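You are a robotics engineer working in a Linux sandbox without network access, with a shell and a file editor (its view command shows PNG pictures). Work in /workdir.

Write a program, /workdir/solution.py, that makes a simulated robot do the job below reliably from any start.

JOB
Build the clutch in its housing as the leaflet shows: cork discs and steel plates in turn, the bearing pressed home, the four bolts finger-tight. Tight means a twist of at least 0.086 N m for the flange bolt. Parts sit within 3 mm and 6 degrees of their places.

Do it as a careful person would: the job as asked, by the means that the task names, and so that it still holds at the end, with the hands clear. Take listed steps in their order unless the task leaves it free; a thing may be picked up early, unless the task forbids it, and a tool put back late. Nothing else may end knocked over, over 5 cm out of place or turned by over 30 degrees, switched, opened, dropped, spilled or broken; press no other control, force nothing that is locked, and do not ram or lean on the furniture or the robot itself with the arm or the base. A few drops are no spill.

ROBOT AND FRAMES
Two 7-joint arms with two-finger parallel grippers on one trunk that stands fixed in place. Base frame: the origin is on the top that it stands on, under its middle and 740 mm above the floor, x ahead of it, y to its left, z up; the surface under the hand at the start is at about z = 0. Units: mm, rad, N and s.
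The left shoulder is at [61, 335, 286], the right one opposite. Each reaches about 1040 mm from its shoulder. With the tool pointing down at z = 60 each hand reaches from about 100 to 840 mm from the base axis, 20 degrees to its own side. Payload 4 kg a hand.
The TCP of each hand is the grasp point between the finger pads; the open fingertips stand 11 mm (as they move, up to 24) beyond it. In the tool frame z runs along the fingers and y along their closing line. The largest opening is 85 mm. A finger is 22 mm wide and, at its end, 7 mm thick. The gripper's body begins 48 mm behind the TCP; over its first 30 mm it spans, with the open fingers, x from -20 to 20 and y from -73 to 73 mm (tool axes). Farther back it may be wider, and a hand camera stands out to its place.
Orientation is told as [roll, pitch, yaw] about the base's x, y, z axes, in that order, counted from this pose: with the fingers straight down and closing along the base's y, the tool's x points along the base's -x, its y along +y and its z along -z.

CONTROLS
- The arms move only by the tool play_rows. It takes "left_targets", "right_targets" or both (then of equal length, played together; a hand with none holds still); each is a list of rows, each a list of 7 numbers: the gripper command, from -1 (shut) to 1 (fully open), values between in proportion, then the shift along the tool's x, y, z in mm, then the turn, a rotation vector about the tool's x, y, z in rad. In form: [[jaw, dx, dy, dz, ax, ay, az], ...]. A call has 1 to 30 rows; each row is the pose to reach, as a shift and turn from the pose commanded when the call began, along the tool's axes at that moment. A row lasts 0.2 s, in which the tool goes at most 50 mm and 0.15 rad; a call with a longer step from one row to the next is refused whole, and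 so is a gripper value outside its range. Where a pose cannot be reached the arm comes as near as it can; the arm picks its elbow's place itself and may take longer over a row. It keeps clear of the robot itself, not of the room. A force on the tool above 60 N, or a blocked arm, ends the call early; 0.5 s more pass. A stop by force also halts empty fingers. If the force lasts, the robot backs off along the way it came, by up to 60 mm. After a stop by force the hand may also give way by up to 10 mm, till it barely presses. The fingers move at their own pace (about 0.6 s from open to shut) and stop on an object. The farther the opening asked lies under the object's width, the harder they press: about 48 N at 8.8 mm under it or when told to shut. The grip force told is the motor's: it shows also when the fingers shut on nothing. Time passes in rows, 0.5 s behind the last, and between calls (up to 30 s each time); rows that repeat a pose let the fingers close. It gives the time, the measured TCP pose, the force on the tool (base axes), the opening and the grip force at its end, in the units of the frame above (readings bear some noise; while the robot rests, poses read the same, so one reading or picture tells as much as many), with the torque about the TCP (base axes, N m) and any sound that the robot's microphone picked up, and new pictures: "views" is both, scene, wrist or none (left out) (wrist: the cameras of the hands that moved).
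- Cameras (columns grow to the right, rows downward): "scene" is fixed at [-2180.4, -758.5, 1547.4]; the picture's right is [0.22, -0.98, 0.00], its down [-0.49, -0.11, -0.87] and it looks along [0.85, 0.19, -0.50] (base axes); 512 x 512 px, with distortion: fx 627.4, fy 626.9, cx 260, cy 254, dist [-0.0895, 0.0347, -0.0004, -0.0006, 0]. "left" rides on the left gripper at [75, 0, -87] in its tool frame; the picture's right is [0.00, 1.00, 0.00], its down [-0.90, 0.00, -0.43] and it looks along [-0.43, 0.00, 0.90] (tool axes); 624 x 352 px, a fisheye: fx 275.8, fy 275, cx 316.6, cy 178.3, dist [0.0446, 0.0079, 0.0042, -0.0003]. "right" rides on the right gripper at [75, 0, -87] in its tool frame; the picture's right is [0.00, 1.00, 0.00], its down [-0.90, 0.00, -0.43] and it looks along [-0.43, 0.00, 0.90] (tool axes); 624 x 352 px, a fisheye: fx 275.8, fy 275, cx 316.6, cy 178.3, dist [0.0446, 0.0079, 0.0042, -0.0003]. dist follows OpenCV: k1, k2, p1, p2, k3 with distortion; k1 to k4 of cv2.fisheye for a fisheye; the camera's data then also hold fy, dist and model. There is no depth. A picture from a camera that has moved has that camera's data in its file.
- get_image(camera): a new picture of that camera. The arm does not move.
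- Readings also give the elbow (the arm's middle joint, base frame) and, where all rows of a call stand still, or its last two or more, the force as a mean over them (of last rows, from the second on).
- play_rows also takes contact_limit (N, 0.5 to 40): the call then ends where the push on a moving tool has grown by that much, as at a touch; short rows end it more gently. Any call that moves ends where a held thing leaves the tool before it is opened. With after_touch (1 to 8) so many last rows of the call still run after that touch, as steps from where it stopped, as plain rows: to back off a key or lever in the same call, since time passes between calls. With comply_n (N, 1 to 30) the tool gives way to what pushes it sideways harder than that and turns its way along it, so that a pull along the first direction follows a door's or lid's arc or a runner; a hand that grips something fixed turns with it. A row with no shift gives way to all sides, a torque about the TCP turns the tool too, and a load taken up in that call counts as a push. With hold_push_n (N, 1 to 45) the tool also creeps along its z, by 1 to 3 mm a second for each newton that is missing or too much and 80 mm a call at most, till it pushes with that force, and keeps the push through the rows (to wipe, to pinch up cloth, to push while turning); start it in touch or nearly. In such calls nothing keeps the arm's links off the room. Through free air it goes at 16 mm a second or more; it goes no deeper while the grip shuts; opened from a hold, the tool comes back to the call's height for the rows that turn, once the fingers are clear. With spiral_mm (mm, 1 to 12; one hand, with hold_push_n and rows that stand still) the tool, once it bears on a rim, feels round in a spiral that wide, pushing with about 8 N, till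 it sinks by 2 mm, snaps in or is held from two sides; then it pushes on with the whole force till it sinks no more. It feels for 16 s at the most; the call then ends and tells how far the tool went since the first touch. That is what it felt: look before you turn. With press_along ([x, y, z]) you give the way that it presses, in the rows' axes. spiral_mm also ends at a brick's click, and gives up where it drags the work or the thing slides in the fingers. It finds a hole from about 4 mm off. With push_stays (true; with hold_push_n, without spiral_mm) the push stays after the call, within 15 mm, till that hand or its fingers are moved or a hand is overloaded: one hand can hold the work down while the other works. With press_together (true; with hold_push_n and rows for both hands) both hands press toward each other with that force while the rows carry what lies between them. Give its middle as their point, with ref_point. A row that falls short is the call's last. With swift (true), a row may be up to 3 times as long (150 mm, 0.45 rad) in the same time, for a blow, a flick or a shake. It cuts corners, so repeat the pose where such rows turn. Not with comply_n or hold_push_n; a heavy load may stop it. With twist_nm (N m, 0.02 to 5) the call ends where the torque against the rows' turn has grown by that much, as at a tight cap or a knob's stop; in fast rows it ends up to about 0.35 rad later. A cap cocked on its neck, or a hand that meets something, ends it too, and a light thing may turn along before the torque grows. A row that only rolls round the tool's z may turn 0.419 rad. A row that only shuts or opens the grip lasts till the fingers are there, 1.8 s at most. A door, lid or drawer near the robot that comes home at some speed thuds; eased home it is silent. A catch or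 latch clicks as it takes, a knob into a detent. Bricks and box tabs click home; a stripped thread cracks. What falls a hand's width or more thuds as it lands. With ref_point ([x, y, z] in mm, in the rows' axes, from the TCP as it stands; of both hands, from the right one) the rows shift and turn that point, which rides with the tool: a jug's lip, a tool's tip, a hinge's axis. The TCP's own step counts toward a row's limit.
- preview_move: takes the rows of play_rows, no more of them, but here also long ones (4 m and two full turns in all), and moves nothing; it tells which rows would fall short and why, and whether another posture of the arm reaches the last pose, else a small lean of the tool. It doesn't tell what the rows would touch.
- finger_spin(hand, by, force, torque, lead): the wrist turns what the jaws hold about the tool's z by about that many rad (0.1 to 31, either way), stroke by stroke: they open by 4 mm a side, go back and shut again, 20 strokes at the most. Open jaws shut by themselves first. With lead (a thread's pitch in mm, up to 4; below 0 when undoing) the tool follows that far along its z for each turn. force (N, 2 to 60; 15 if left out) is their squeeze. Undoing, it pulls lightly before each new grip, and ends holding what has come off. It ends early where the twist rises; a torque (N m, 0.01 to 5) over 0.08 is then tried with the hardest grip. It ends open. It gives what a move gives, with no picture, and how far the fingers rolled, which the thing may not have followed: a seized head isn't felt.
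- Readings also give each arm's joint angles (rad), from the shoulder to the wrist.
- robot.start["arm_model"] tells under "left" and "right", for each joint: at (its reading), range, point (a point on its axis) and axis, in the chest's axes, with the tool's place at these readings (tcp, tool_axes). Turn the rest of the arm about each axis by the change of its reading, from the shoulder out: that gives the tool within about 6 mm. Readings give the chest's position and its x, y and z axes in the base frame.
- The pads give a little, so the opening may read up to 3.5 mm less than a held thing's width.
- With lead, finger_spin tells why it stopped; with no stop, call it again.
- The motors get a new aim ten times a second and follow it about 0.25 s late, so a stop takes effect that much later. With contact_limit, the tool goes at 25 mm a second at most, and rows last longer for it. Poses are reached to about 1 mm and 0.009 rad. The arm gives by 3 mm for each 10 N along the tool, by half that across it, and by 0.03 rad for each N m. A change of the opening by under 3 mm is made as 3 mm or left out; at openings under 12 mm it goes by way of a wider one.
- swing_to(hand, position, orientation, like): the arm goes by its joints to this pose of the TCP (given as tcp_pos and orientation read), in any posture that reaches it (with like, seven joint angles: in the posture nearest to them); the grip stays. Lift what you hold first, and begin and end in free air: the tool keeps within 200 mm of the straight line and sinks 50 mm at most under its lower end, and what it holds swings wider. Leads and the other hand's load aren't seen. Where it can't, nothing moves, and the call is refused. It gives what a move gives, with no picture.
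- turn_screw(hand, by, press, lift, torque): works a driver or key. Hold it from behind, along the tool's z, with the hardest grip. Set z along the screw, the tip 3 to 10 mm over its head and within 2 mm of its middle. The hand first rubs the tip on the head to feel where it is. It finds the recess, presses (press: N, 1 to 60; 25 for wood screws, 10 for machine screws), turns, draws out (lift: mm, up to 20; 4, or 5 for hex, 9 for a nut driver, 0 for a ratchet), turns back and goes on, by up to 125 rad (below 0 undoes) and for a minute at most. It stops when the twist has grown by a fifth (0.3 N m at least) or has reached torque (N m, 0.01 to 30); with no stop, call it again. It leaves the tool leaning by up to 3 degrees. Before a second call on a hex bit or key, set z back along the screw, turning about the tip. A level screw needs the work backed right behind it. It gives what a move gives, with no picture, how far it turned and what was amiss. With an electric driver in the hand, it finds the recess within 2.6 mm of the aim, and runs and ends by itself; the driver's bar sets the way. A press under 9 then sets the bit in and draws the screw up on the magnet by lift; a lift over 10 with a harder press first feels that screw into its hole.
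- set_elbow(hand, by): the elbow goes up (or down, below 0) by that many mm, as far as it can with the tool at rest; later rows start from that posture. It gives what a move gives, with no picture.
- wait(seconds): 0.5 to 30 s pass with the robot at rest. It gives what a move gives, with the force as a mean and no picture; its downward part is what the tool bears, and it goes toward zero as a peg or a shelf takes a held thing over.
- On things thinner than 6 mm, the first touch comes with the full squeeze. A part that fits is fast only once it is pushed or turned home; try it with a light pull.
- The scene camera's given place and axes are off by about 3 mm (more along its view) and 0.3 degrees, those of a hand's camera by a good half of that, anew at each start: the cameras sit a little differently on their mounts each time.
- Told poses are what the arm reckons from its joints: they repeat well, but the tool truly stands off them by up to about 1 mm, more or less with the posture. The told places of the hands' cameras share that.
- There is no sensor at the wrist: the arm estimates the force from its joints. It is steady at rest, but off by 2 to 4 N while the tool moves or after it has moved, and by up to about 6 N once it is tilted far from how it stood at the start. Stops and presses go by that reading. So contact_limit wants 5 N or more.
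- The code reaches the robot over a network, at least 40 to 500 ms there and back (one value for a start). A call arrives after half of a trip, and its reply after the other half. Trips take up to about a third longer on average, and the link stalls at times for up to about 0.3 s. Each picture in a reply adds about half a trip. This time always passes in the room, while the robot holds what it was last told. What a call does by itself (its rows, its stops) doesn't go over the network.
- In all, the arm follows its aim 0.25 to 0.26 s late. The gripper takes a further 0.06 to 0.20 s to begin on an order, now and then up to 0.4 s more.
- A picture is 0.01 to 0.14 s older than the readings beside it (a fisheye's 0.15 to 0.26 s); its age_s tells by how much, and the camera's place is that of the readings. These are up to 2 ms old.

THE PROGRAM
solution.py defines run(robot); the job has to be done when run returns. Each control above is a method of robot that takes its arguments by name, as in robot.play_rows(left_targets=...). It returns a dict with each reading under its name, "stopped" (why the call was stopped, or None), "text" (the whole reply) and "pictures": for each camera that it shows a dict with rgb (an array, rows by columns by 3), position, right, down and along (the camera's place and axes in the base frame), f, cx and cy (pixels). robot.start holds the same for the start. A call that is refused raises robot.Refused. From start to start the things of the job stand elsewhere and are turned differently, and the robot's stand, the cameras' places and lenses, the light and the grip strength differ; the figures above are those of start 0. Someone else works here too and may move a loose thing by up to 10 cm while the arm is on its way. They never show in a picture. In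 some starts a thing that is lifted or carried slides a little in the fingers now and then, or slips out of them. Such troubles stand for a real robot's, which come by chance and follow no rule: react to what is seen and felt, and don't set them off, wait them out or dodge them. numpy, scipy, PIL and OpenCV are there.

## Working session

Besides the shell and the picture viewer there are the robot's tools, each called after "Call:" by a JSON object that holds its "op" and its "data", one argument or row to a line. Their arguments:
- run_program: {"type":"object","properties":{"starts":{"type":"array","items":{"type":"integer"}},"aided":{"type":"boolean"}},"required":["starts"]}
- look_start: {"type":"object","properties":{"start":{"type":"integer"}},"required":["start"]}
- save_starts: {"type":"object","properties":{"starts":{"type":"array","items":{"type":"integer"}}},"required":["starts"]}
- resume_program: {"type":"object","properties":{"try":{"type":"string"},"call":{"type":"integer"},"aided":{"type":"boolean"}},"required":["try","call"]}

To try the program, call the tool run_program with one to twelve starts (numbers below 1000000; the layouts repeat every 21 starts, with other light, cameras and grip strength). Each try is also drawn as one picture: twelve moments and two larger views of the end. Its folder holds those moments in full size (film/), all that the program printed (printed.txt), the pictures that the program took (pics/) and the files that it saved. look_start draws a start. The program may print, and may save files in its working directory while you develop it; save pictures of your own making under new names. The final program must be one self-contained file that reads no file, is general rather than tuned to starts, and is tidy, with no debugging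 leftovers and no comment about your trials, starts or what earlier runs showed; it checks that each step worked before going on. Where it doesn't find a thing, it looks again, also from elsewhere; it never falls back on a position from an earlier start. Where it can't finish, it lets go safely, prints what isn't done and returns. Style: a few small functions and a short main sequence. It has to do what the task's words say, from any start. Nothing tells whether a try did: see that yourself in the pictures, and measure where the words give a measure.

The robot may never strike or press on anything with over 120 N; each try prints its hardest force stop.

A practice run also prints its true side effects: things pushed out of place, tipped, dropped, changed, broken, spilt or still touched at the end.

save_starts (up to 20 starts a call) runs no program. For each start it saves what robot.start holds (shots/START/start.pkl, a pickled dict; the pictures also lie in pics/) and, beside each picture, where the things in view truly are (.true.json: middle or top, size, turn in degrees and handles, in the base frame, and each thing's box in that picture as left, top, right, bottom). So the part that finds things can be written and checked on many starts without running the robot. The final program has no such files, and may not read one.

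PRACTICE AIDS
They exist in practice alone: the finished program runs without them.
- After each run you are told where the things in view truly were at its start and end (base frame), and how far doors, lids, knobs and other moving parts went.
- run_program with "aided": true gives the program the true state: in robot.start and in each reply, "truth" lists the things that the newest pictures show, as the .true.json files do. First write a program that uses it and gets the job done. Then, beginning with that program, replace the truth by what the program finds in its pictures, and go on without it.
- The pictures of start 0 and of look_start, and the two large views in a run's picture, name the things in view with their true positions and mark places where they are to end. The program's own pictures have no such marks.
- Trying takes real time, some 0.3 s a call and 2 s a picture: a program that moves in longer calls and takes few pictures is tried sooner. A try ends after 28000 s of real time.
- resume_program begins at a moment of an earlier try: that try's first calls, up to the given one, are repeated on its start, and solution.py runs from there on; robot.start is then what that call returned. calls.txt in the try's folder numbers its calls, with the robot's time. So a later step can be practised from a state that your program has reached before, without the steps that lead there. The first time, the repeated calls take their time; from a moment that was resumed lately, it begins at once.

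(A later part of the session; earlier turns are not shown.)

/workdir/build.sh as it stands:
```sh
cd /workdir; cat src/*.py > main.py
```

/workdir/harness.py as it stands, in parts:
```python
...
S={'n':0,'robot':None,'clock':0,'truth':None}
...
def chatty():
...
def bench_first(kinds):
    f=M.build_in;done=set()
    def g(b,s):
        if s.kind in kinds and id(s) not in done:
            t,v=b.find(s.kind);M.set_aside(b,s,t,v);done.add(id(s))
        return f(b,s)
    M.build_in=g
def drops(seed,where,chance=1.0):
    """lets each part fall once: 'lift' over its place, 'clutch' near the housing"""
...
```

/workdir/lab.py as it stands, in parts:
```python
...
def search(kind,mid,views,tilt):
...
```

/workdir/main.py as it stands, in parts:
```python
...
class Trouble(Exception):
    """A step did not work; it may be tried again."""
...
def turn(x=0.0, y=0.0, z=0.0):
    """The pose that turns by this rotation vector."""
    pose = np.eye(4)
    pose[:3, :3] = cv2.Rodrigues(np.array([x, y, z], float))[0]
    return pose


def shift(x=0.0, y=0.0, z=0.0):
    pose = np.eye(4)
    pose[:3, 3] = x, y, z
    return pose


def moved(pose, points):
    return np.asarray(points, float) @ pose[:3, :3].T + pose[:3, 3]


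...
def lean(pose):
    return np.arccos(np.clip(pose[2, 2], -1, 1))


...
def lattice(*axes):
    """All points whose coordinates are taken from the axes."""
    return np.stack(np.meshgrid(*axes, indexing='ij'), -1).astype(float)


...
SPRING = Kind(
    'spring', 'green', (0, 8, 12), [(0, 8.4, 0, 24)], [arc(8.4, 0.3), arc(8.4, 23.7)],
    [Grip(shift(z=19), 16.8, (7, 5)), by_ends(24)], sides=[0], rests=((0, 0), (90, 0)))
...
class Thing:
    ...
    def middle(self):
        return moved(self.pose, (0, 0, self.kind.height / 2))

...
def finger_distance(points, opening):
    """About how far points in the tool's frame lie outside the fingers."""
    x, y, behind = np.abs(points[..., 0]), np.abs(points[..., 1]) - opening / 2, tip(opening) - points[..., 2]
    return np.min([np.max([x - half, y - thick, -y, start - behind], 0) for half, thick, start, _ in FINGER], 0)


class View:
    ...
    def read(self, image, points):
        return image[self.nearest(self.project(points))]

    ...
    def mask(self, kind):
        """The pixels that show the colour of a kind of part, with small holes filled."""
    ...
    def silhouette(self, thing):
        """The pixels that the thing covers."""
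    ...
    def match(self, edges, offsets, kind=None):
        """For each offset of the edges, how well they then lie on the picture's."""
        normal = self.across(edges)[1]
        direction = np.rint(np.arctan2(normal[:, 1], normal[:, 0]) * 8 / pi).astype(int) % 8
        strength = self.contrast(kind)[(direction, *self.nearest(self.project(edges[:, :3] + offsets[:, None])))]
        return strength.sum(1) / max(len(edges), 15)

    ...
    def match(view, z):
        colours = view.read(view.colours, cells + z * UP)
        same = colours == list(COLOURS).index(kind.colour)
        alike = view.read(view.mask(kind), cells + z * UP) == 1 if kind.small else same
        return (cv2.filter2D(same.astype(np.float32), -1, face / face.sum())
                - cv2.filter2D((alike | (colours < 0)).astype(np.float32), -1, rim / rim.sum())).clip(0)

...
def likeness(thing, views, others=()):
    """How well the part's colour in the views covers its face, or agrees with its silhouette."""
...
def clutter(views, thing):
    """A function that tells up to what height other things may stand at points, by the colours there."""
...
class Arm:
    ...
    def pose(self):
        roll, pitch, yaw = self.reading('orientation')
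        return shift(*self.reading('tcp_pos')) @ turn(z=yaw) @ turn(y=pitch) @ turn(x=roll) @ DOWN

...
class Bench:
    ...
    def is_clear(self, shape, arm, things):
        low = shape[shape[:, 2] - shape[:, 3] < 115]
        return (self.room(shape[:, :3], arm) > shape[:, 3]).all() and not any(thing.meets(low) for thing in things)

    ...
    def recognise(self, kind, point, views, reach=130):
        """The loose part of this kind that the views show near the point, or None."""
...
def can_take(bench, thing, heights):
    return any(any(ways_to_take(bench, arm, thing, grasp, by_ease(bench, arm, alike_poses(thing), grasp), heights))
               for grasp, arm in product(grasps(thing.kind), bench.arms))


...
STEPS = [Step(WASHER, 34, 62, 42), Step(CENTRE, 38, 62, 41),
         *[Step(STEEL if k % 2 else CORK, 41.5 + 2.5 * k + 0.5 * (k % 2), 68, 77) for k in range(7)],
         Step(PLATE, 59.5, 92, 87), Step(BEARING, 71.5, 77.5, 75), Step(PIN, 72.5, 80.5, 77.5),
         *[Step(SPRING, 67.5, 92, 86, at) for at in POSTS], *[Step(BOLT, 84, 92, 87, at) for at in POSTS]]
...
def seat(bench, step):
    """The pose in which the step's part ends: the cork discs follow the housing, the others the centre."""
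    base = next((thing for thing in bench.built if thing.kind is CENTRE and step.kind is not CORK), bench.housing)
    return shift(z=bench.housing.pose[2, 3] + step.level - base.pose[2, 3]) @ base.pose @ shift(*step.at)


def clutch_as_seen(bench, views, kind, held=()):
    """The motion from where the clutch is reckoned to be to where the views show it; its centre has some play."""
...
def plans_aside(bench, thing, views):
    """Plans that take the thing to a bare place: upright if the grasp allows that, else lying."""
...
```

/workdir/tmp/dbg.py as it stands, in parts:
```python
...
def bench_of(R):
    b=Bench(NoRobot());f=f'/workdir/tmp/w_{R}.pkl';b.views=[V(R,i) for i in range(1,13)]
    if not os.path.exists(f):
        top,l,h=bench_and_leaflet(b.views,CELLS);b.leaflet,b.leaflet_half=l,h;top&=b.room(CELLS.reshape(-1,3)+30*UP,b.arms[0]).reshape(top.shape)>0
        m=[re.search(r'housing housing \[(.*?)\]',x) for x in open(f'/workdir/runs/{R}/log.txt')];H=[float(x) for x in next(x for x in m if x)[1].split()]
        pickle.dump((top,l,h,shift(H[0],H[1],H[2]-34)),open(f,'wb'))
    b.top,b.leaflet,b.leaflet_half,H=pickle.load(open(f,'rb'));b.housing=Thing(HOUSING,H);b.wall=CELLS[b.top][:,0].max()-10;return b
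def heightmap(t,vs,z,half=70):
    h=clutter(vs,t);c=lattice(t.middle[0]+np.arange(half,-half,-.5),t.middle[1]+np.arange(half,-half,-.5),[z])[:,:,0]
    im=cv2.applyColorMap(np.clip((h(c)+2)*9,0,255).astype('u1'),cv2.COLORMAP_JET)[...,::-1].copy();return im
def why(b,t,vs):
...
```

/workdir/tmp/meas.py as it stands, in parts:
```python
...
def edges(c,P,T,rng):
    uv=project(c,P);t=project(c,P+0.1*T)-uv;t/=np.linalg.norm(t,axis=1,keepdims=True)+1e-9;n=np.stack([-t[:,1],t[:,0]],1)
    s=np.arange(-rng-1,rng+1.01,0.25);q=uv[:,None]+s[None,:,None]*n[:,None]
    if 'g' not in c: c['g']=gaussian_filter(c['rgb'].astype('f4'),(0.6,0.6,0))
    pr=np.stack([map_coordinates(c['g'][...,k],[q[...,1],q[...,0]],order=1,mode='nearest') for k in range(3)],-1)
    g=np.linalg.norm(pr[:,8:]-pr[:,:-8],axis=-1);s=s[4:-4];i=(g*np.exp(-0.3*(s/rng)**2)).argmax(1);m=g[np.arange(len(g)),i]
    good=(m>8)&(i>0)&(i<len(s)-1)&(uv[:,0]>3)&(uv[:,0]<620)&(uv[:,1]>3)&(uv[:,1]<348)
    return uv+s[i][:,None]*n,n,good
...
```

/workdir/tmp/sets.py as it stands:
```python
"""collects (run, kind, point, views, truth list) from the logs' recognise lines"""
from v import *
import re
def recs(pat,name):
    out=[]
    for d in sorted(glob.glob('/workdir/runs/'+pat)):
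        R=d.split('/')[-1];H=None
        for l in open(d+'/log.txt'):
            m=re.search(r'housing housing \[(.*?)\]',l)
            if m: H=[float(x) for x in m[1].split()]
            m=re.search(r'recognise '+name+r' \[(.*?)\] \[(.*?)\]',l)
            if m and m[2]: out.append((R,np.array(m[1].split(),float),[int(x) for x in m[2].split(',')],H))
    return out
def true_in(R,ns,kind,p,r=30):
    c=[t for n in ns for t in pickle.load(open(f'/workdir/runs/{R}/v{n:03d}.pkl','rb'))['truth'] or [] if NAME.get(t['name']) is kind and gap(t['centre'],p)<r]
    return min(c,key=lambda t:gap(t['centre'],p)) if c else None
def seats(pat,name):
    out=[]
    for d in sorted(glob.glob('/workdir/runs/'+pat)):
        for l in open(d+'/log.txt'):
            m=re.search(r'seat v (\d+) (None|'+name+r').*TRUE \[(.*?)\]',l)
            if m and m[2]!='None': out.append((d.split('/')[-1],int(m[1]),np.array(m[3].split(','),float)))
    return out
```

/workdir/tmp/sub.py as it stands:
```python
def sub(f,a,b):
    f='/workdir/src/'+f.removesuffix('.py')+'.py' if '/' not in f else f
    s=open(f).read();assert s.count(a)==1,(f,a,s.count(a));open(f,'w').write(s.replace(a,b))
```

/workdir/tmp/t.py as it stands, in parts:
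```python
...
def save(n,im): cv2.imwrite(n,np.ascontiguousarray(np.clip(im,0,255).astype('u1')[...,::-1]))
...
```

```bash
cd /workdir; cat lg; for s in 210 212 213 221; do echo "--- $s"; ./lg 025_start$s 0 9999 'build spring 67|HOME|seat.*(None|spring \[)|TROUBLE|GAVE' 400 | awk '/build spring 67/{f=1} f' | head -12 | cut -c1-170; done
```

```text
#!/usr/bin/env python3
"""lg RUN t0 t1 [regex] [max lines]: bounded log viewer"""
import sys,re,glob
a=sys.argv;t0,t1=float(a[2]),float(a[3]);rx=a[4] if len(a)>4 else '';mx=int(a[5]) if len(a)>5 else 25
for d in sorted(glob.glob('/workdir/runs/'+a[1])):
    n=0
    for l in open(d+'/log.txt'):
        m=re.match(r'\[(\d+)\]',l)
        if (not m or t0<=int(m[1])<=t1) and re.search(rx,l):
            if n==0 and '*' in a[1]: print('##',d.split('/')[-1])
            l=re.sub(r' +',' ',l).replace('[ ','[').replace('; the commanded pose is now the measured one','').replace('the force on the tool changed by as much as was asked; the commanded pose now lies on the row\'s line, as far along as the tool got','TOUCH')
            for x in('thrust ','clutch centre','flange ',' disc','lifter '): l=l.replace(x,'centre' if 'centre' in x else '')
            print(l.rstrip()[:190]);n+=1
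            if n>=mx: print('...');break
--- 210
[1644] === build spring 67.5 built 12 cpu 322
[1708] seat v 190 None TRUE [242.0, -232.0, 81.0] yaw -79.0 tilt 0 0.1s
[1708] NOT HOME
[1708] === build spring 67.5 built 12 cpu 335
[1716] seat v 192 spring [241.4 -233.2 80.4] lean 0.4 yaw 1.1 s0.69 TRUE [242.0, -232.0, 81.0] yaw -79.0 tilt 0 0.1s
[1716] HOME
[1716] === build spring 67.5 built 13 cpu 337
[1765] TROUBLE in put_in the left arm was stopped: stopped (left hand): the held thing left the tool
[1765] === build spring 67.5 built 13 cpu 340
[1844] seat v 207 spring [208.1 -267.8 76.3] lean 0.1 yaw 1.1 s0.62 TRUE [209.0, -268.0, 81.0] yaw 66.0 tilt 0 0.1s
[1844] NOT HOME
[1844] === build spring 67.5 built 13 cpu 349
--- 212
[1688] === build spring 67.5 built 12 cpu 275
[1754] seat v 189 spring [258.6 -282.1 77. ] lean 0.4 yaw 89.1 s0.81 TRUE [258.0, -282.0, 81.0] yaw -105.0 tilt 0 0.1s
[1754] NOT HOME
[1754] === build spring 67.5 built 12 cpu 285
[1762] seat v 191 spring [258.7 -282.1 77.8] lean 0.6 yaw 89.2 s0.63 TRUE [258.0, -282.0, 81.0] yaw -105.0 tilt 0 0.2s
[1762] NOT HOME
[1904] TROUBLE in put_in the spring does not go in
[1920] === build spring 67.5 built 12 cpu 303
[2045] TROUBLE in put_in the spring does not go in
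[2059] === build spring 67.5 built 12 cpu 312
[2183] TROUBLE in put_in the spring does not go in
[2200] === build spring 67.5 built 12 cpu 318
--- 213
[1270] === build spring 67.5 built 12 cpu 178
[1346] seat v 146 spring [293.7 15.8 79.3] lean 0.5 yaw -0.1 s0.64 TRUE [294.0, 17.0, 81.0] yaw 142.0 tilt 0 0.1s
[1346] HOME
[1346] === build spring 67.5 built 13 cpu 189
[1460] seat v 154 spring [258.5 -16.5 80. ] lean 0.6 yaw -0.5 s0.67 TRUE [258.0, -17.0, 81.0] yaw -154.0 tilt 0 0.2s
[1460] HOME
[1460] === build spring 67.5 built 14 cpu 197
[1541] seat v 162 spring [257.6 17.9 77.5] lean 0.3 yaw -0.9 s0.77 TRUE [259.0, 18.0, 81.0] yaw -31.0 tilt 0 0.1s
[1541] NOT HOME
[1541] === build spring 67.5 built 14 cpu 205
[1551] seat v 164 None TRUE [259.0, 18.0, 81.0] yaw -31.0 tilt 0 0.1s
[1551] NOT HOME
--- 221
[1539] === build spring 67.5 built 12 cpu 244
[1611] seat v 196 spring [293.6 -84.5 80.1] lean 0.3 yaw -1.3 s0.69 TRUE [293.0, -84.0, 81.0] yaw -152.0 tilt 0 0.1s
[1611] HOME
[1611] === build spring 67.5 built 13 cpu 255
[1702] seat v 204 spring [258.6 -115.1 78.3] lean 0.1 yaw -1.5 s0.68 TRUE [258.0, -117.0, 81.0] yaw 63.0 tilt 0 0.1s
[1702] HOME
[1702] === build spring 67.5 built 14 cpu 262
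[1793] seat v 212 spring [260.1 -82.1 78. ] lean 0.4 yaw -1.0 s0.71 TRUE [259.0, -82.0, 81.0] yaw 77.0 tilt 0 0.1s
[1793] HOME
[1793] === build spring 67.5 built 15 cpu 271
[1900] seat v 220 spring [292.8 -116.7 77.2] lean 0.5 yaw -1.4 s0.72 TRUE [292.0, -117.0, 81.0] yaw 16.0 tilt 0 0.1s
[1900] NOT HOME
```

```bash
cd /workdir; ./lg '025_start*' 0 9999 'seat v.*(None|spring \[|bolt)' 30 | grep -v '##' | awk '{print}' | sed 's/TRUE.*//' | awk '{ if ($5=="None") n++; else if ($5=="spring") s=s" "$8"/"$NF; else b=b" "$8"/"$NF} END {print n; print s; print b}'; echo; ./lg 025_start211 1900 9999 '' 70 | grep -v 'load v\|clutch v' | cut -c1-175
```

```text
18
 80.4]/s0.69 76.3]/s0.62 75.8]/s0.79 77.4]/s0.79 76.6]/s0.79 76.9]/s0.82 78.1]/s0.63 79.7]/s0.69 78.4]/s0.75 77.5]/s0.74 80.2]/s0.82 77./s0.81 77.8]/s0.63 79.3]/s0.64 80./s0.67 77.5]/s0.77 79.5]/s0.77 77.2]/s0.77 76.7]/s0.74 78.3]/s0.65 79.4]/s0.66 79.7]/s0.59 81.8]/s0.56 76.8]/s0.89 77./s0.88 76.5]/s0.66 78.5]/s0.68 79.3]/s0.75 80.8]/s0.83 78.8]/s0.78 78.7]/s0.71 76.6]/s0.66 77./s0.77 77./s0.82 77.1]/s0.79 77.1]/s0.71 77.2]/s0.77 77.5]/s0.59 79./s0.75 79.6]/s0.65 77.3]/s0.70 78.3]/s0.72 78.3]/s0.78 80.6]/s0.78 79.3]/s0.69 80.8]/s0.78 79.2]/s0.71 81.2]/s0.71 78.8]/s0.66 78.6]/s0.69 78.5]/s0.59 79.2]/s0.64 80.1]/s0.69 78.3]/s0.68 78./s0.71 77.2]/s0.72 77.2]/s0.61 76.9]/s0.74 77.3]/s0.77 77.2]/s0.67 77.3]/s0.57 77.5]/s0.72 77.3]/s0.60
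 95.8]/0.2s 95.1]/0.1s 95.4]/0.3s 95.7]/0.1s 95.3]/0.2s 96./0.2s 95.5]/0.2s 94.6]/0.1s 95.2]/0.1s 95.8]/0.2s 96./0.2s 95.6]/0.1s 95.6]/0.1s 95.4]/0.1s 94.1]/0.1s 95.6]/0.1s 95.5]/0.2s 95.2]/0.2s 95.5]/0.1s 94.7]/0.1s 96.3]/0.1s 96.3]/0.2s 95.3]/0.2s 94.3]/0.1s 95.8]/0.1s 94.9]/0.2s

[1906] ! right stopped in row 3 (right hand): it sank and bears again, or is held from two sides ['the right tool went since the first touch: [-2.0, 2.1, -7.7]'] p [265.6 -33.
[1906] let go at bolt [257.9 -15.9 96.4] lean 0.4 yaw -66.6 s0.00 F [-1.2 2.1 -0.2]
[1932] seat v 211 bolt [258.6 -17.3 95.1] lean 0.2 yaw -1.1 s0.79 0.1s
[1932] HOME
[1932] === tighten
[2124] ! right the twist at the wrist rose to the torque asked for [] p [258.4 -17.2 119.7] F [-1.3 -1. -2.4] w 20.7
[2139] ! right the twist at the wrist rose to the torque asked for [] p [259.3 -16.5 120.1] F [-2.1 0.4 -1.3] w 18.9
[2141] tighten done
[2141] === build bolt 84 built 18 cpu 269
[2152] recognise bolt [500. -128. 19.] [213, 214, 215] bolt [508.7 -134. 10.2] lean 106.4 yaw -36.0 s0.63 3.5s
[2152] plan right w19 o31 tip0.3 tilt61>tilt45u end[258.7 16.8 83.6] c3.0 1.6s
[2176] picked v 216 w 18.9
[2178] ! right stopped in row 4 (right hand): the held thing left the tool ['heard: thud'] p [495. -124.3 153.2] F [0.6 -0.7 -3. ] w 0.0
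[2191] TROUBLE in look_at_load the bolt slipped out
[2191] PRINT Trying again: the bolt slipped out
[2191] FREE right False bolt [258.9 16.6 118.8] lean 0.2 yaw -21.2 s0.00
[2192] === build bolt 84 built 18 cpu 275
[2201] seat v 218 None 0.1s
[2201] NOT HOME
[2212] recognise bolt [259. 17. 70.] [219, 220, 221] bolt [293.1 17.2 95.3] lean 180.0 yaw 55.5 s0.74 3.4s
[2212] plan None 10.2s
[2212] set aside bolt [293.1 17.2 95.3] lean 180.0 yaw 55.5 s0.74
[2212] plan None 22.2s
[2212] plan None 22.7s
[2212] plan None 23.7s
[2212] plan None 23.5s
[2212] plan None 22.2s
[2212] plan None 23.6s
[2212] plan None 23.7s
[2212] plan None 25.6s
[2212] plan None 25.5s
[2212] plan None 24.5s
[2212] plan None 24.5s
[2212] plan None 25.8s
[2212] recognise pin [293. 17. 95.] [219, 220, 221] pin [274.3 -1.7 77. ] lean 0.0 yaw 73.6 s0.75 TRUE [275.0, 0.0, 81.0] yaw -149.0 tilt 0 3.1s
[2212] set aside pin [274.3 -1.7 77. ] lean 0.0 yaw 73.6 s0.75
[2212] plan None 10.1s
[2212] plan None 10.2s
[2212] plan None 13.3s
[2212] plan None 9.0s
[2212] plan None 10.6s
[2212] plan None 9.3s
[2212] plan None 24.6s
[2212] plan None 23.9s
[2212] plan None 25.7s
[2212] plan None 24.0s
[2212] plan None 26.6s
[2212] plan None 27.6s
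[2212] plan None 23.3s
[2212] plan None 22.7s
[2212] plan None 20.3s
[2212] plan None 30.0s
[2212] plan None 21.8s
[2212] plan None 21.5s
[2212] TROUBLE in build_in no hand gets over the part
[2212] PRINT Trying again: no hand gets over the part
[2243] === build bolt 84 built 18 cpu 1022
[2249] seat v 223 None 0.1s
[2249] NOT HOME
[2260] recognise bolt [293. 17. 95.] [224, 225, 226] bolt [293.2 17.3 95.9] lean 180.0 yaw -3.6 s0.85 3.1s
[2260] plan None 9.5s
[2260] set aside bolt [293.2 17.3 95.9] lean 180.0 yaw -3.6 s0.85
[2260] plan right w19 o31 tip84.9 tilt45>tilt57u end[114.3 -26.1 25.6] c2.9 10.2s
[2260] plan left w19 o31 tip1.3 tilt16u>tilt90 end[258.7 16.8 83.6] c4.0 1.4s
[2298] ! right stopped in row 5 (right hand): the held thing left the tool [] p [305. 16.9 142.2] F [-2.2 0.7 0.1] w 0.0
[2298] TROUBLE in pick_up the right arm was stopped: stopped in row 5 (right hand): the held thing left the tool
...
```

```bash
cd /workdir; ./lg '025_start*' 0 9999 'seat v.*None' 6 | cut -c1-100; ./lg 025_start219 1000 9999 '' 40 | grep -v 'load v\|clutch v' | cut -c1-175
```

```text
## 025_start210
[1224] seat v 141 None TRUE [400.0, -166.0, 5.0] yaw 142.0 tilt 180 0.1s
[1708] seat v 190 None TRUE [242.0, -232.0, 81.0] yaw -79.0 tilt 0 0.1s
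[1911] seat v 219 None TRUE [208.0, -267.0, 81.0] yaw 69.0 tilt 0 0.2s
[1974] seat v 229 None TRUE [209.0, -267.0, 81.0] yaw 75.0 tilt 0 0.1s
[2043] seat v 239 None TRUE [209.0, -267.0, 81.0] yaw 91.0 tilt 0 0.1s
## 025_start211
[2201] seat v 218 None 0.1s
[2249] seat v 223 None 0.1s
[2306] seat v 229 None 0.1s
[2374] seat v 235 None 0.1s
[2444] seat v 241 None 0.1s
[2491] seat v 247 None 0.1s
...
## 025_start213
[1551] seat v 164 None TRUE [259.0, 18.0, 81.0] yaw -31.0 tilt 0 0.1s
## 025_start216
[1667] seat v 199 None TRUE [259.0, -82.0, 81.0] yaw 60.0 tilt 0 0.1s
## 025_start217
[684] seat v 81 None TRUE [276.0, -300.0, 46.0] yaw 22.0 tilt 0 0.7s
## 025_start221
[1034] seat v 121 None TRUE [581.0, 241.0, 9.0] yaw -150.0 tilt 0 1.0s
[2114] seat v 250 None TRUE [292.0, -118.0, 81.0] yaw 23.0 tilt 0 0.1s
[2183] seat v 260 None TRUE [292.0, -118.0, 81.0] yaw 38.0 tilt 0 0.1s
[1008] === build cork 56.5 built 8 cpu 402
[1017] recognise cork [396. -135. 14.] [119, 120, 121] cork [396.3 -134.7 13.5] lean 0.0 yaw 2.9 s0.70 TRUE [396.0, -135.0, 14.0] yaw -42.0 tilt 0 3.1s
[1017] plan None 13.0s
[1017] set aside cork [396.3 -134.7 13.5] lean 0.0 yaw 2.9 s0.70
[1017] plan None 12.2s
[1017] plan None 12.7s
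[1017] plan None 10.6s
[1017] plan None 5.8s
[1017] plan None 8.0s
[1017] plan None 9.7s
[1017] TROUBLE in build_in no grasp was found for the cork
[1017] PRINT Trying again: no grasp was found for the cork
[1049] === build cork 56.5 built 8 cpu 492
[1058] recognise cork [396. -135. 14.] [122, 123, 124] cork [396.3 -135. 13.5] lean 0.0 yaw 2.8 s0.73 TRUE [396.0, -135.0, 14.0] yaw -42.0 tilt 0 3.6s
[1058] plan None 15.2s
[1058] set aside cork [396.3 -135. 13.5] lean 0.0 yaw 2.8 s0.73
[1058] plan None 11.5s
[1058] plan None 9.6s
[1058] plan None 11.0s
[1058] plan None 7.6s
[1058] plan None 7.7s
[1058] plan None 8.2s
[1058] TROUBLE in build_in no grasp was found for the cork
[1058] PRINT Trying again: no grasp was found for the cork
[1090] === build cork 56.5 built 8 cpu 577
[1100] recognise cork [397. -135. 14.] [125, 126, 127] cork [396.4 -135. 13.5] lean 0.0 yaw 2.9 s0.72 TRUE [396.0, -135.0, 14.0] yaw -42.0 tilt 0 4.1s
[1100] plan None 11.4s
[1100] set aside cork [396.4 -135. 13.5] lean 0.0 yaw 2.9 s0.72
[1100] plan None 13.4s
[1100] plan None 14.4s
[1100] plan None 12.5s
[1100] plan None 6.9s
[1100] plan None 7.8s
[1100] plan None 7.9s
[1100] TROUBLE in build_in no grasp was found for the cork
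[1100] PRINT Trying again: no grasp was found for the cork
[1132] === build cork 56.5 built 8 cpu 668
[1142] recognise cork [396. -135. 13.] [128, 129, 130] cork [396.4 -134.8 13.5] lean 0.0 yaw 2.9 s0.71 TRUE [396.0, -135.0, 14.0] yaw -42.0 tilt 0 4.0s
[1142] plan None 14.9s
[1142] set aside cork [396.4 -134.8 13.5] lean 0.0 yaw 2.9 s0.71
...
```

```bash
cd /workdir; ./lg '025_start*' 0 9999 'PRINT Try|RUB|set aside' 40 | grep -v '^\[[0-9]*\] set aside \(spring plate\|pin\)' | cut -c1-110 | awk '/##/{h=$0;next} {k=$0; sub(/^\[[0-9]*\] /,"",k); sub(/ \[.*/,"",k); sub(/PRINT Trying again: /,"",k); c[k]++; w[k]=w[k]" "substr(h,13)$1} END{for(k in c) print c[k],k,substr(w[k],1,150)}'
```

```text
2 the fingers missed the steel plate  214[836] 217[927]
2 the bearing is no longer there  211[1044] 220[1377]
1 the spring plate is no longer there  217[1117]
1 the right arm was stopped: stopped in row 5 (right hand): the held thing left the t  211[2298]
4 set aside bearing  210[1132] 212[1013] 217[1275] 220[1309]
9 RUB  210[546] 211[439] 211[469] 214[531] 215[582] 216[472] 218[689] 218[715] 220[647]
2 the left arm was stopped: stopped in row 4 (left hand): the held thing left the tool  219[598] 221[158]
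1 the right arm fell short  211[823]
12 set aside cork  210[378] 217[529] 219[537] 219[914] 219[976] 219[1017] 219[1058] 219[1100] 219[1142] 219[1184] 219[1227] 220[693]
1 the spring plate slipped out  221[1025]
9 set aside bolt  211[2212] 211[2260] 211[2318] 214[2879] 215[1670] 215[2051] 215[2445] 218[1715] 220[1920]
12 no grasp was found for the cork  210[378] 217[529] 219[537] 219[914] 219[976] 219[1017] 219[1058] 219[1100] 219[1142] 219[1184] 219[1227] 220[693]
1 the right arm was stopped: stopped in row 4 (right hand): the held thing left the to  217[877]
1 no hand gets over the part  211[2212]
4 the right arm was stopped: stopped (right hand): the held thing left the tool  210[2398] 211[2367] 217[674] 221[515]
2 the left arm was stopped: stopped in row 4 (left hand): the held thing left the too  210[1209] 211[2609]
16 the spring does not go in  210[2256] 210[2628] 212[1918] 212[2057] 212[2198] 212[2344] 212[2488] 212[2627] 212[2777] 213[1743] 213[1903] 213[2060] 213[2217] 213[2384] 213[2546]
3 the spring was not found  221[2422] 221[2605] 221[2818]
1 the spring is no longer there  214[1330]
3 the bolt is no longer there  211[2428] 211[2473] 211[2523]
1 the bolt slipped out  211[2191]
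2 the left arm was stopped: stopped (left hand): the held thing left the tool  210[1765] 217[1573]
1 the right arm was stopped: stopped in row 5 (right hand): the held thing left the to  211[710]
```

```bash
cd /workdir; ./lg '025_start*' 0 800 'set aside cork' 3; grep -h -A0 'recognise cork' runs/025_start21[07]/log.txt | cut -c1-100 | head -12; cd tmp; cat > t1.py <<'E'
from dbg import *
ims=[]
for R,p,ns in (('025_start219',(396,-135,14),(119,120,121)),):
    b=bench_of(R);vs=[V(R,n) for n in ns]
    t=b.recognise(CORK,np.array(p,float),vs)
    print(R,t.middle.round(1),np.degrees(lean(t.pose)).round(1),why(b,t,vs))
    c=lattice(t.middle[0]+np.arange(110,-110,-.5),t.middle[1]+np.arange(110,-110,-.5),[13])[:,:,0]
    ims+=[v.read(v.rgb,c).astype('u1') for v in vs[:2]]+[heightmap(t,vs,10,110)]
from PIL import Image
Image.fromarray(np.vstack([np.hstack(ims[i:i+3]) for i in range(0,len(ims),3)])).save('o.png')
E
python3 t1.py
```

```text
## 025_start210
[378] set aside cork [345.6 -85.4 13.5] lean 0.0 yaw 3.1 s0.62
## 025_start217
[529] set aside cork [396.4 -135. 13.5] lean 0.0 yaw 2.9 s0.79
## 025_start219
[537] set aside cork [395.6 -135.4 13.5] lean 0.0 yaw 2.9 s0.75
## 025_start220
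[693] set aside cork [397.1 -135.2 13.5] lean 0.0 yaw 2.8 s0.75
[378]  recognise cork disc [346. -86.   7.] [47, 48, 49] cork disc [345.6 -85.4  13.5] lean 0.0 yaw 
--
[421]  recognise cork disc [348.  64.   7.] [50, 51, 52] cork disc [345.3  64.5  13.5] lean 0.0 yaw 
--
[592]  recognise cork disc [194. -86.   7.] [69, 70, 71] cork disc [196.4 -85.4  13.5] lean 0.0 yaw 
--
[733]  recognise cork disc [194.  66.   7.] [85, 86, 87] cork disc [195.2  64.6  13.5] lean 0.0 yaw 
--
[874]  recognise cork disc [270.  10.  15.] [101, 102, 103] cork disc [345.1 -84.9  13.5] lean 0.0 y
[892]  recognise cork disc [345. -85.  14.] [104, 105, 106] cork disc [345.5 -85.5  13.5] lean 0.0 y
--
[383]  recognise cork disc [398.  16.   7.] [49, 50, 51] cork disc [396.   14.8  13.5] lean 0.0 yaw 
025_start219 [ 396.2 -134.7   13.5] 0.0 {('left', 19, 'clutter'): 301, ('right', 19, 'clutter'): 235, ('left', 19, 'body'): 2, ('right', 19, 'body'): 2, ('left', 13, 'clutter'): 596, ('right', 13, 'clutter'): 478, ('left', 13, 'body'): 4}
```

View /workdir/tmp/o.png

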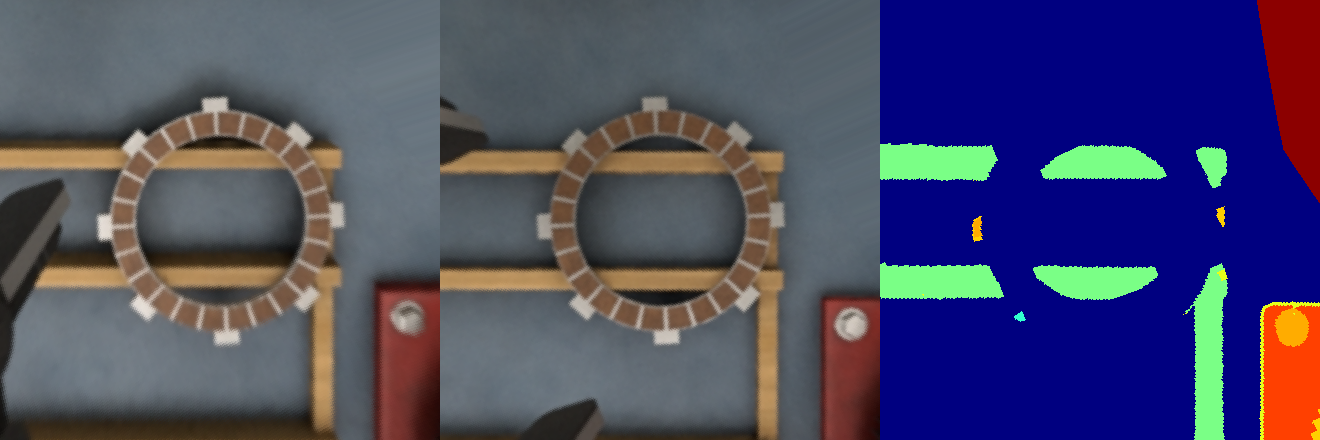

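```bash
cd /workdir; ./lg 025_start214 805 840 '' 10 | cut -c1-170;  ./lg 025_start217 860 930 '' 16| cut -c1-170; ./lg 025_start211 780 825 '' 10| cut -c1-250;  ./lg 025_start217 640 720 '' 16| cut -c1-170
```

```text
[817] recognise steel plate [400. -90. 14.] [95, 96, 97] steel plate [395.9 -65.6 13. ] lean 0.0 yaw 12.2 s0.88 TRUE [396.0, -65.0, 13.0] yaw -55.0 tilt 0 3.1s
[817] plan left w18 o30 tip11.5 tilt0>tilt0 end[275.2 99.4 68.9] c1.7 1.7s
[836] TROUBLE in pick_up the fingers missed the steel plate
[836] PRINT Trying again: the fingers missed the steel plate
[838] === build steel plate 54.5 built 7 cpu 133
[876] picked v 104 w 16.8
[877] ! right stopped in row 4 (right hand): the held thing left the tool [] p [254.3 -510. 156. ] F [0.8 -1. -0.3] w 0.0
[877] TROUBLE in put_in the right arm was stopped: stopped in row 4 (right hand): the held thing left the tool
[877] PRINT Trying again: the right arm was stopped: stopped in row 4 (right hand): the held thing left the tool
[877] FREE right False steel plate [248. -465.5 137.7] lean 0.5 yaw -84.8 s0.00
[877] === build steel plate 54.5 built 7 cpu 232
[895] recognise steel plate [248. -466. 14.] [105, 106, 107] steel plate [273.7 -490.4 12.5] lean 0.0 yaw 11.4 s0.89 TRUE [274.0, -490.0, 13.0] yaw -79.0 tilt 0 2.7s
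[910] recognise steel plate [274. -490. 12.] [108, 109, 110] steel plate [273.9 -490.3 12.3] lean 0.0 yaw 11.3 s0.91 TRUE [274.0, -490.0, 13.0] yaw -79.0 tilt 0 3.0s
[910] plan right w18 o30 tip10.8 tilt0>tilt0 end[276.4 -299.9 68.6] c2.1 0.7s
[927] TROUBLE in pick_up the fingers missed the steel plate
[927] PRINT Trying again: the fingers missed the steel plate
[930] === build steel plate 54.5 built 7 cpu 239
[796] picked v 105 w 12.3
[800] load v 106 w 12.0 [0.4 -0.1 2.9] [1.3 -2.3 -2.3] cork [275.8 0.6 92.5] lean 2.7 yaw 88.5 s0.74 TRUE [276.0, 0.0, 93.0] yaw -92.0 tilt 3
[800] clutch v 106 [-0.1 -0.8 -1.1] [-0.1 -0. -0.7]
[805] load v 107 w 12.0 [0.2 0.1 0.6] [-0.3 -0.5 -0.1] cork [276. -0.7 80.9] lean 0.4 yaw 89.9 s0.78 TRUE [277.0, -1.0, 81.0] yaw -90.0 tilt 1
[805] clutch v 107 [-0.3 -0.6 -1.3] [-0.1 -0.1 -0.7]
[810] TROUBLE in put_in the right arm fell short
[815] load v 108 w 12.0 [0.1 0. 0.2] [-0.2 0. 0. ] cork [245.8 165.1 33.5] lean 0.1 yaw 101.7 s0.88 TRUE [246.0, 165.0, 34.0] yaw -78.0 tilt 0
[821] let go at cork [246.7 164.6 13.5] lean 0.1 yaw 101.8 s0.00 F [-1.7 -0.5 -1.9]
[823] put down [246. 165. 12.]
[823] PRINT Trying again: the right arm fell short
...
[644] recognise steel plate [396. -464. 14.] [76, 77, 78] steel plate [396.2 -464.9 13. ] lean 0.0 yaw 12.5 s0.90 TRUE [396.0, -465.0, 13.0] yaw -55.0 tilt 0 4.0s
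[644] plan right w18 o30 tip8.0 tilt0>tilt0 end[276.4 -299.9 72.6] c2.0 2.0s
[668] picked v 79 w 16.8
[674] ! right stopped (right hand): the held thing left the tool [] p [359.2 -338.9 158.4] F [-1.1 0.3 0.5] w 0.0
[674] TROUBLE in put_in the right arm was stopped: stopped (right hand): the held thing left the tool
[674] PRINT Trying again: the right arm was stopped: stopped (right hand): the held thing left the tool
[674] FREE right False steel plate [320.7 -362.2 139.7] lean 0.1 yaw 31.5 s0.00
[674] === build steel plate 49.5 built 5 cpu 204
[684] clutch v 81 [-0.3 -0.4 -0.3] [-0. -0. -0.6]
[684] seat v 81 None TRUE [276.0, -300.0, 46.0] yaw 22.0 tilt 0 0.7s
[684] NOT HOME
[695] recognise steel plate [321. -362. 70.] [82, 83, 84] steel plate [313.5 -419.5 12.4] lean 5.1 yaw 7.5 s0.90 TRUE [313.0, -419.0, 13.0] yaw -82.0 tilt 4 3.7s
[712] recognise steel plate [314. -420. 12.] [85, 86, 87] steel plate [313.1 -419.6 12. ] lean 4.5 yaw 7.5 s0.85 TRUE [313.0, -419.0, 13.0] yaw -82.0 tilt 4 3.4s
[712] plan right w18 o30 tip5.9 tilt5>tilt0 end[276.4 -299.9 72.6] c2.1 1.1s
```

```bash
cd /workdir/tmp; cat > t2.py <<'E'
from dbg import *
rows=[];ims=[]
for d in sorted(glob.glob('/workdir/runs/025_*')):
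    R=d.split('/')[-1];b=None;built=None
    for l in open(d+'/log.txt'):
        m=re.search(r'=== build (.*?) [\d.]+ built (\d+)',l)
        if m: kind,built=m[1],int(m[2])
        m=re.search(r'seat v (\d+) (\S+)',l)
        if m and kind=='spring':
            n=int(m[1]);vs=[V(R,n-1),V(R,n)]
            if b is None: b=bench_of(R)
            if (R,built) in [r[:2] for r in rows] and m[2]!='None': continue
            T=[t for v in vs for t in v.truth if t['name']=='clutch centre' or t['name']=='spring plate'];
            yaw=[re.search(r'yaw (\S+)',x)[1] for x in open(d+'/log.txt') if 'seat v' in x and 'clutch centre' in x.split('TRUE')[0]][-1]
            b.built=[]
            for s in STEPS[:built]:
                b.built.append(Thing(s.kind,seat(b,s)))
                if s.kind is CENTRE: b.built[-1].pose=b.built[-1].pose@turn(z=(np.radians(float(yaw))+pi/4)%(pi/2)-pi/4)
            out=[]
            for st in (STEPS[built],STEPS[min(built+1,15)]):
                home=Thing(SPRING,seat(b,st));there=Thing(SPRING,clutch_as_seen(b,vs,SPRING,[home])@home.pose)
                s=fit(there,vs,b.things,(0.5,0.5,2,0.02,0.02,0.04),(3,2,1.5,1.5))
                sh=[]
                for v in vs:
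                    sil=(v.silhouette(there)>0)&~v.blind;sh.append(v.mask(SPRING)[sil].mean())
                out.append(f"dz{s.pose[2,3]-there.pose[2,3]:.1f} s{s.score:.2f} l{likeness(s,vs):.2f} l0{likeness(there,vs):.2f} cov{min(sh):.2f}")
            rows.append((R,built));print(R[9:],built,n,m[2][:4],out[0],'| next',out[1] if built<15 else '')
E
python3 t2.py | awk 'NR%3==0 || /None/'
```

```text
210 12 190 None dz-0.3 s0.58 l0.52 l00.52 cov0.46 | next dz0.1 s0.15 l0.00 l00.00 cov0.00
210 13 219 None dz-0.4 s0.57 l0.46 l00.46 cov0.39 | next dz0.2 s0.27 l0.00 l00.00 cov0.00
210 13 229 None dz-0.2 s0.59 l0.47 l00.47 cov0.38 | next dz0.0 s0.19 l0.00 l00.00 cov0.00
210 13 239 None dz-0.4 s0.54 l0.49 l00.48 cov0.41 | next dz0.3 s0.19 l0.00 l00.00 cov0.00
211 12 168 spri dz-1.7 s0.65 l0.53 l00.51 cov0.48 | next dz-0.7 s0.17 l0.00 l00.00 cov0.00
211 15 192 spri dz-3.2 s0.83 l0.53 l00.51 cov0.47 | next 
213 13 154 spri dz0.4 s0.67 l0.54 l00.53 cov0.50 | next dz0.0 s0.20 l0.00 l00.00 cov0.00
213 14 164 None dz-0.4 s0.54 l0.53 l00.53 cov0.49 | next dz0.5 s0.24 l0.00 l00.00 cov0.00
214 12 166 spri dz-0.0 s0.24 l0.00 l00.00 cov0.00 | next dz0.0 s0.18 l0.00 l00.00 cov0.00
214 15 200 spri dz-0.2 s0.71 l0.56 l00.56 cov0.51 | next 
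215 14 187 spri dz-0.8 s0.75 l0.54 l00.54 cov0.48 | next dz0.4 s0.19 l0.00 l00.00 cov0.00
216 13 161 spri dz-1.1 s0.71 l0.54 l00.52 cov0.47 | next dz0.1 s0.19 l0.00 l00.00 cov0.00
216 14 199 None dz-0.7 s0.58 l0.53 l00.53 cov0.48 | next dz0.1 s0.12 l0.00 l00.00 cov0.00
216 15 209 spri dz-0.5 s0.75 l0.55 l00.55 cov0.51 | next 
217 14 220 spri dz-1.4 s0.80 l0.56 l00.55 cov0.52 | next dz-0.1 s0.37 l0.00 l00.00 cov0.00
218 13 184 spri dz-0.3 s0.10 l0.00 l00.00 cov0.00 | next dz-1.5 s0.76 l0.47 l00.47 cov0.44
220 12 173 spri dz-1.0 s0.66 l0.56 l00.55 cov0.52 | next dz-0.0 s0.27 l0.00 l00.00 cov0.00
220 15 197 spri dz-0.7 s0.64 l0.58 l00.57 cov0.54 | next 
221 14 212 spri dz-1.2 s0.72 l0.51 l00.50 cov0.43 | next dz0.3 s0.25 l0.00 l00.00 cov0.00
221 15 250 None dz-3.2 s0.56 l0.54 l00.52 cov0.46 | next 
221 15 260 None dz-1.9 s0.54 l0.53 l00.53 cov0.45 | next 
```

```bash
cd /workdir; grep -n -E ' 83[0-6](\.[0-9])? ' runs/025_start214/calls.txt | cut -c1-260 | head; head -c 600 runs/025_start214/calls.txt; ls runs/025_start214 | grep -v '^v' ; ./lg '025_start*' 0 9999 'plan.* w(18|13|19) o.* tip(1[01]\.|[0-2]\.|-).*end.* (6|7)[0-9]\.[0-9]\]' 5 | cut -c1-100;  ./lg 025_start214 836 870 '' 6 | cut -c1-170
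```

```text
485:485 831.0 s play_rows
486:486 832.7 s play_rows
487:487 834.4 s play_rows
488:488 835.9 s play_rows
1 7.5 s swing_to
2 17.6 s swing_to
3 18.7 s play_rows
4 18.9 s get_image
5 20.7 s play_rows
6 21.8 s play_rows
7 22.0 s get_image
8 23.9 s play_rows
9 25.0 s play_rows
10 25.2 s get_image
11 27.0 s play_rows
12 28.1 s play_rows
13 28.3 s get_image
14 30.1 s play_rows
15 31.2 s play_rows
16 31.4 s get_image
17 33.2 s play_rows
18 34.4 s play_rows
19 34.5 s get_image
20 44.4 s swing_to
21 50.8 s swing_to
22 51.0 s get_image
23 52.8 s play_rows
24 53.9 s play_rows
25 54.1 s get_image
26 55.9 s play_rows
27 57.0 s play_rows
28 57.2 s get_image
29 59.1 s play_rows
30 60.2 s play_rows
31 60.5 s get_calls.txt
film
film.png
log.txt
pics
printed.txt
solution.py
## 025_start214
[817] plan left w18 o30 tip11.5 tilt0>tilt0 end[275.2 99.4 68.9] c1.7 1.7s
## 025_start216
[421] plan left w18 o30 tip11.5 tilt0>tilt0 end[276.7 -99.6 69.2] c1.6 3.9s
## 025_start217
[769] plan right w13 o25 tip11.5 tilt0>tilt0 end[276.4 -299.9 68.6] c2.3 2.4s
[910] plan right w18 o30 tip10.8 tilt0>tilt0 end[276.4 -299.9 68.6] c2.1 0.7s
[836] TROUBLE in pick_up the fingers missed the steel plate
[836] PRINT Trying again: the fingers missed the steel plate
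[838] === build steel plate 54.5 built 7 cpu 133
[854] recognise steel plate [396. -66. 13.] [99, 100, 101] steel plate [398.6 -52.5 13. ] lean 0.0 yaw 11.7 s0.88 TRUE [399.0, -52.0, 13.0] yaw -56.0 tilt 0 3.3s
[854] plan left w18 o30 tip8.0 tilt0>tilt0 end[275.2 99.4 72.9] c1.5 1.3s
```

```bash
cd /workdir/tmp; cat > e.py <<'E'
from sub import sub
sub('d_find','''        for point in thing.body:''','''        for point in np.vstack([thing.body, moved(thing.pose, thing.kind.edges[:, :3])]):''')
sub('d_find','''    if not home.kind.small:
        offsets = lattice([-1.5''','''    if home.kind is SPRING:   # its post shows through it, and once round that it slides home by itself
        return home if seated.score > 0.4 and likeness(seated, views) > 0.38 else None
    if not home.kind.small:
        offsets = lattice([-1.5''')
sub('b_parts','''        twins = self.kind is other.kind and norm(self.middle - other.middle) < 4
''','''        offset = (self.middle - other.middle) * (1, 1, 0.2 if self.kind.small else 1)
        twins = self.kind is other.kind and norm(offset) < (8 if self.kind.small else 4)
''')
sub('e_arm','''        return not self.reply['stopped']
''','''        if self.load and 'left the tool' in (self.reply['stopped'] or ''):
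            raise Trouble(f'the {self.load.kind.name} slipped out')
        return not self.reply['stopped']
''')
sub('g_plan','0.03 * abs(offset) + 0.2 * rank))','0.03 * abs(offset) + 0.2 * rank ** 3))')
sub('g_plan','''        if (bench.is_clear(shape, arm, others) and (heights(low[:, :3]) < low[:, 2] - low[:, 3] + slack).all()
                and finger_distance(passed, opening).min() > 0.5):
            yield cost + extra, pose, opening
''','''        touches = (heights(low[:, :3]) > low[:, 2] - low[:, 3] + slack).sum()
        if touches <= bench.daring and bench.is_clear(shape, arm, others) and finger_distance(passed, opening).min() > 0.5:
            yield cost + extra + 0.1 * touches, pose, opening
''')
sub('f_bench','''        self.chance = np''','''        self.daring = 0   # at how many points the hand may seem to touch the clutter round a part
        self.chance = np''')
sub('h_job','''    arm.mishaps.pop()
''','''    arm.mishaps.pop()
    bench.daring = 0
''')
sub('h_job','''        leads.append(leads.pop(0))
''','''        leads.append(leads.pop(0))
        bench.daring = 2 * bench.daring + 3
''')
sub('h_job','''    for plan, landed in plans_aside(bench, thing, views):
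''','''    for plan, landed in plans_aside(bench, thing, views) if can_take(bench, thing, clutter(views, thing)) else ():
''')
sub('h_job','shift(z=-0.8 * flush)','shift(z=-1.4 * flush)')
E
python3 e.py; cd ..; sh build.sh; cd tmp; python3 t1.py; timeout 500 python3 smoke.py | tail -3
cat > ../solution.py <<'E'
import sys,os;sys.path.insert(0,'/workdir')
from harness import *
chatty();S['cap']=4800
N=int(os.getcwd().split('start')[-1])
if N>=231: M.STEPS[:]=M.STEPS[:6];bench_first((M.WASHER,M.CORK,M.STEEL));M.TRIES=5
@guarded
def run(robot): M.run(robot)
E
```

```text
025_start219 [ 396.2 -134.7   13.5] 0.0 {('left', 19, 'clutter'): 217, ('left', 19, 'ok'): 84, ('right', 19, 'clutter'): 190, ('right', 19, 'ok'): 45, ('left', 19, 'body'): 2, ('right', 19, 'body'): 2, ('left', 13, 'clutter'): 596, ('right', 13, 'clutter'): 478, ('left', 13, 'body'): 4}
The clutch is built.
```

```bash
cd /workdir/runs; for d in 025_*; do echo $d $(stat -c %y $d/v001.pkl | cut -c12-19) $(stat -c %y $d/log.txt | cut -c12-19) $(grep -o 'cpu [0-9]*' $d/log.txt | tail -1) $(ls $d/v*.pkl | wc -l); done; df -h /workdir | tail -1; du -sh /workdir/runs
```

```text
025_start210 19:34:08 20:52:04 cpu 415 290
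025_start211 19:33:44 21:13:23 cpu 1141 257
025_start212 19:33:41 21:29:57 cpu 346 264
025_start213 19:33:44 21:29:32 cpu 268 237
025_start214 19:33:43 21:44:40 cpu 316 241
025_start215 19:34:10 21:51:10 cpu 344 244
025_start216 19:34:10 21:48:57 cpu 329 247
025_start217 19:33:55 22:11:26 cpu 471 266
025_start218 19:34:07 21:55:23 cpu 356 242
025_start219 19:33:54 20:16:01 cpu 849 136
025_start220 19:33:54 21:55:19 cpu 380 238
025_start221 19:33:57 20:24:27 cpu 375 373
/dev/vda        252G  8.3G   73G  11% /
6.9G	/workdir/runs
```

```bash
cd /workdir/runs; cat > ../tmp/rt.py <<'E'
import sys,re,os
for R in sys.argv[1:]:
    d='/workdir/runs/'+R;t0=os.path.getmtime(d+'/v001.pkl');out=[]
    for l in open(d+'/log.txt'):
        m=re.match(r'\[(\d+)\]\s+seat v (\d+) (\w+)',l)
        if m: out.append(f"{m[3][:4]} {m[1]}/{os.path.getmtime(d+'/v%03d.pkl'%int(m[2]))-t0:.0f}")
    print(R,' | '.join(out))
E
python3 ../tmp/rt.py 025_start214 025_start221 025_start217
```

```text
025_start214 thru 306/416 | clut 367/497 | cork 444/583 | stee 531/665 | stee 572/703 | cork 652/805 | stee 711/881 | cork 789/977 | stee 903/1099 | cork 981/1180 | spri 1062/1273 | bear 1189/1404 | lift 1294/1561 | spri 1417/1683 | spri 1526/1781 | spri 1534/1790 | spri 1589/1868 | spri 1685/1962 | spri 1758/2040 | flan 1868/2161 | flan 2297/3440 | flan 2637/4867 | flan 3052/6550
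025_start221 thru 325/423 | clut 386/498 | cork 457/573 | stee 612/736 | cork 682/837 | stee 764/951 | cork 840/1035 | stee 901/1106 | cork 967/1182 | None 1034/1239 | spri 1317/1521 | bear 1440/1648 | lift 1539/1792 | spri 1611/1879 | spri 1702/1975 | spri 1793/2067 | spri 1900/2172 | spri 1909/2181 | spri 1973/2270 | spri 1982/2279 | spri 2045/2356 | spri 2054/2366 | None 2114/2441 | spri 2123/2453 | None 2183/2517 | spri 2191/2524
025_start217 thru 309/475 | clut 366/543 | cork 429/622 | stee 516/718 | cork 618/1046 | None 684/1107 | stee 756/1185 | cork 833/1264 | stee 997/1417 | cork 1088/1515 | spri 1206/1680 | bear 1401/2050 | lift 1816/2543 | spri 1877/2608 | spri 1939/2672 | spri 1947/2682 | spri 2003/2758 | spri 2097/2946 | flan 2216/3060 | flan 2555/4296 | flan 2860/5778 | flan 3276/7673
```

```bash
cd /workdir; cat > solution.py <<'E'
import sys,os;sys.path.insert(0,'/workdir')
from harness import *
chatty();S['cap']=1900;M.TRIES=5
N=int(os.getcwd().split('start')[-1])
if N<252: M.STEPS[:]=M.STEPS[:6];bench_first((M.WASHER,M.CORK,M.STEEL))
elif N<273: M.STEPS[:]=M.STEPS[:10];drops(N,'clutch',0.5)
else: M.STEPS[:]=M.STEPS[1:2]+M.STEPS[9:18];drops(N,'clutch',0.5);M.tighten=lambda b,t:True
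@guarded
def run(robot): M.run(robot)
E
grep -n "STEPS\[" harness.py main.py | head
```

```text
(no output)
```

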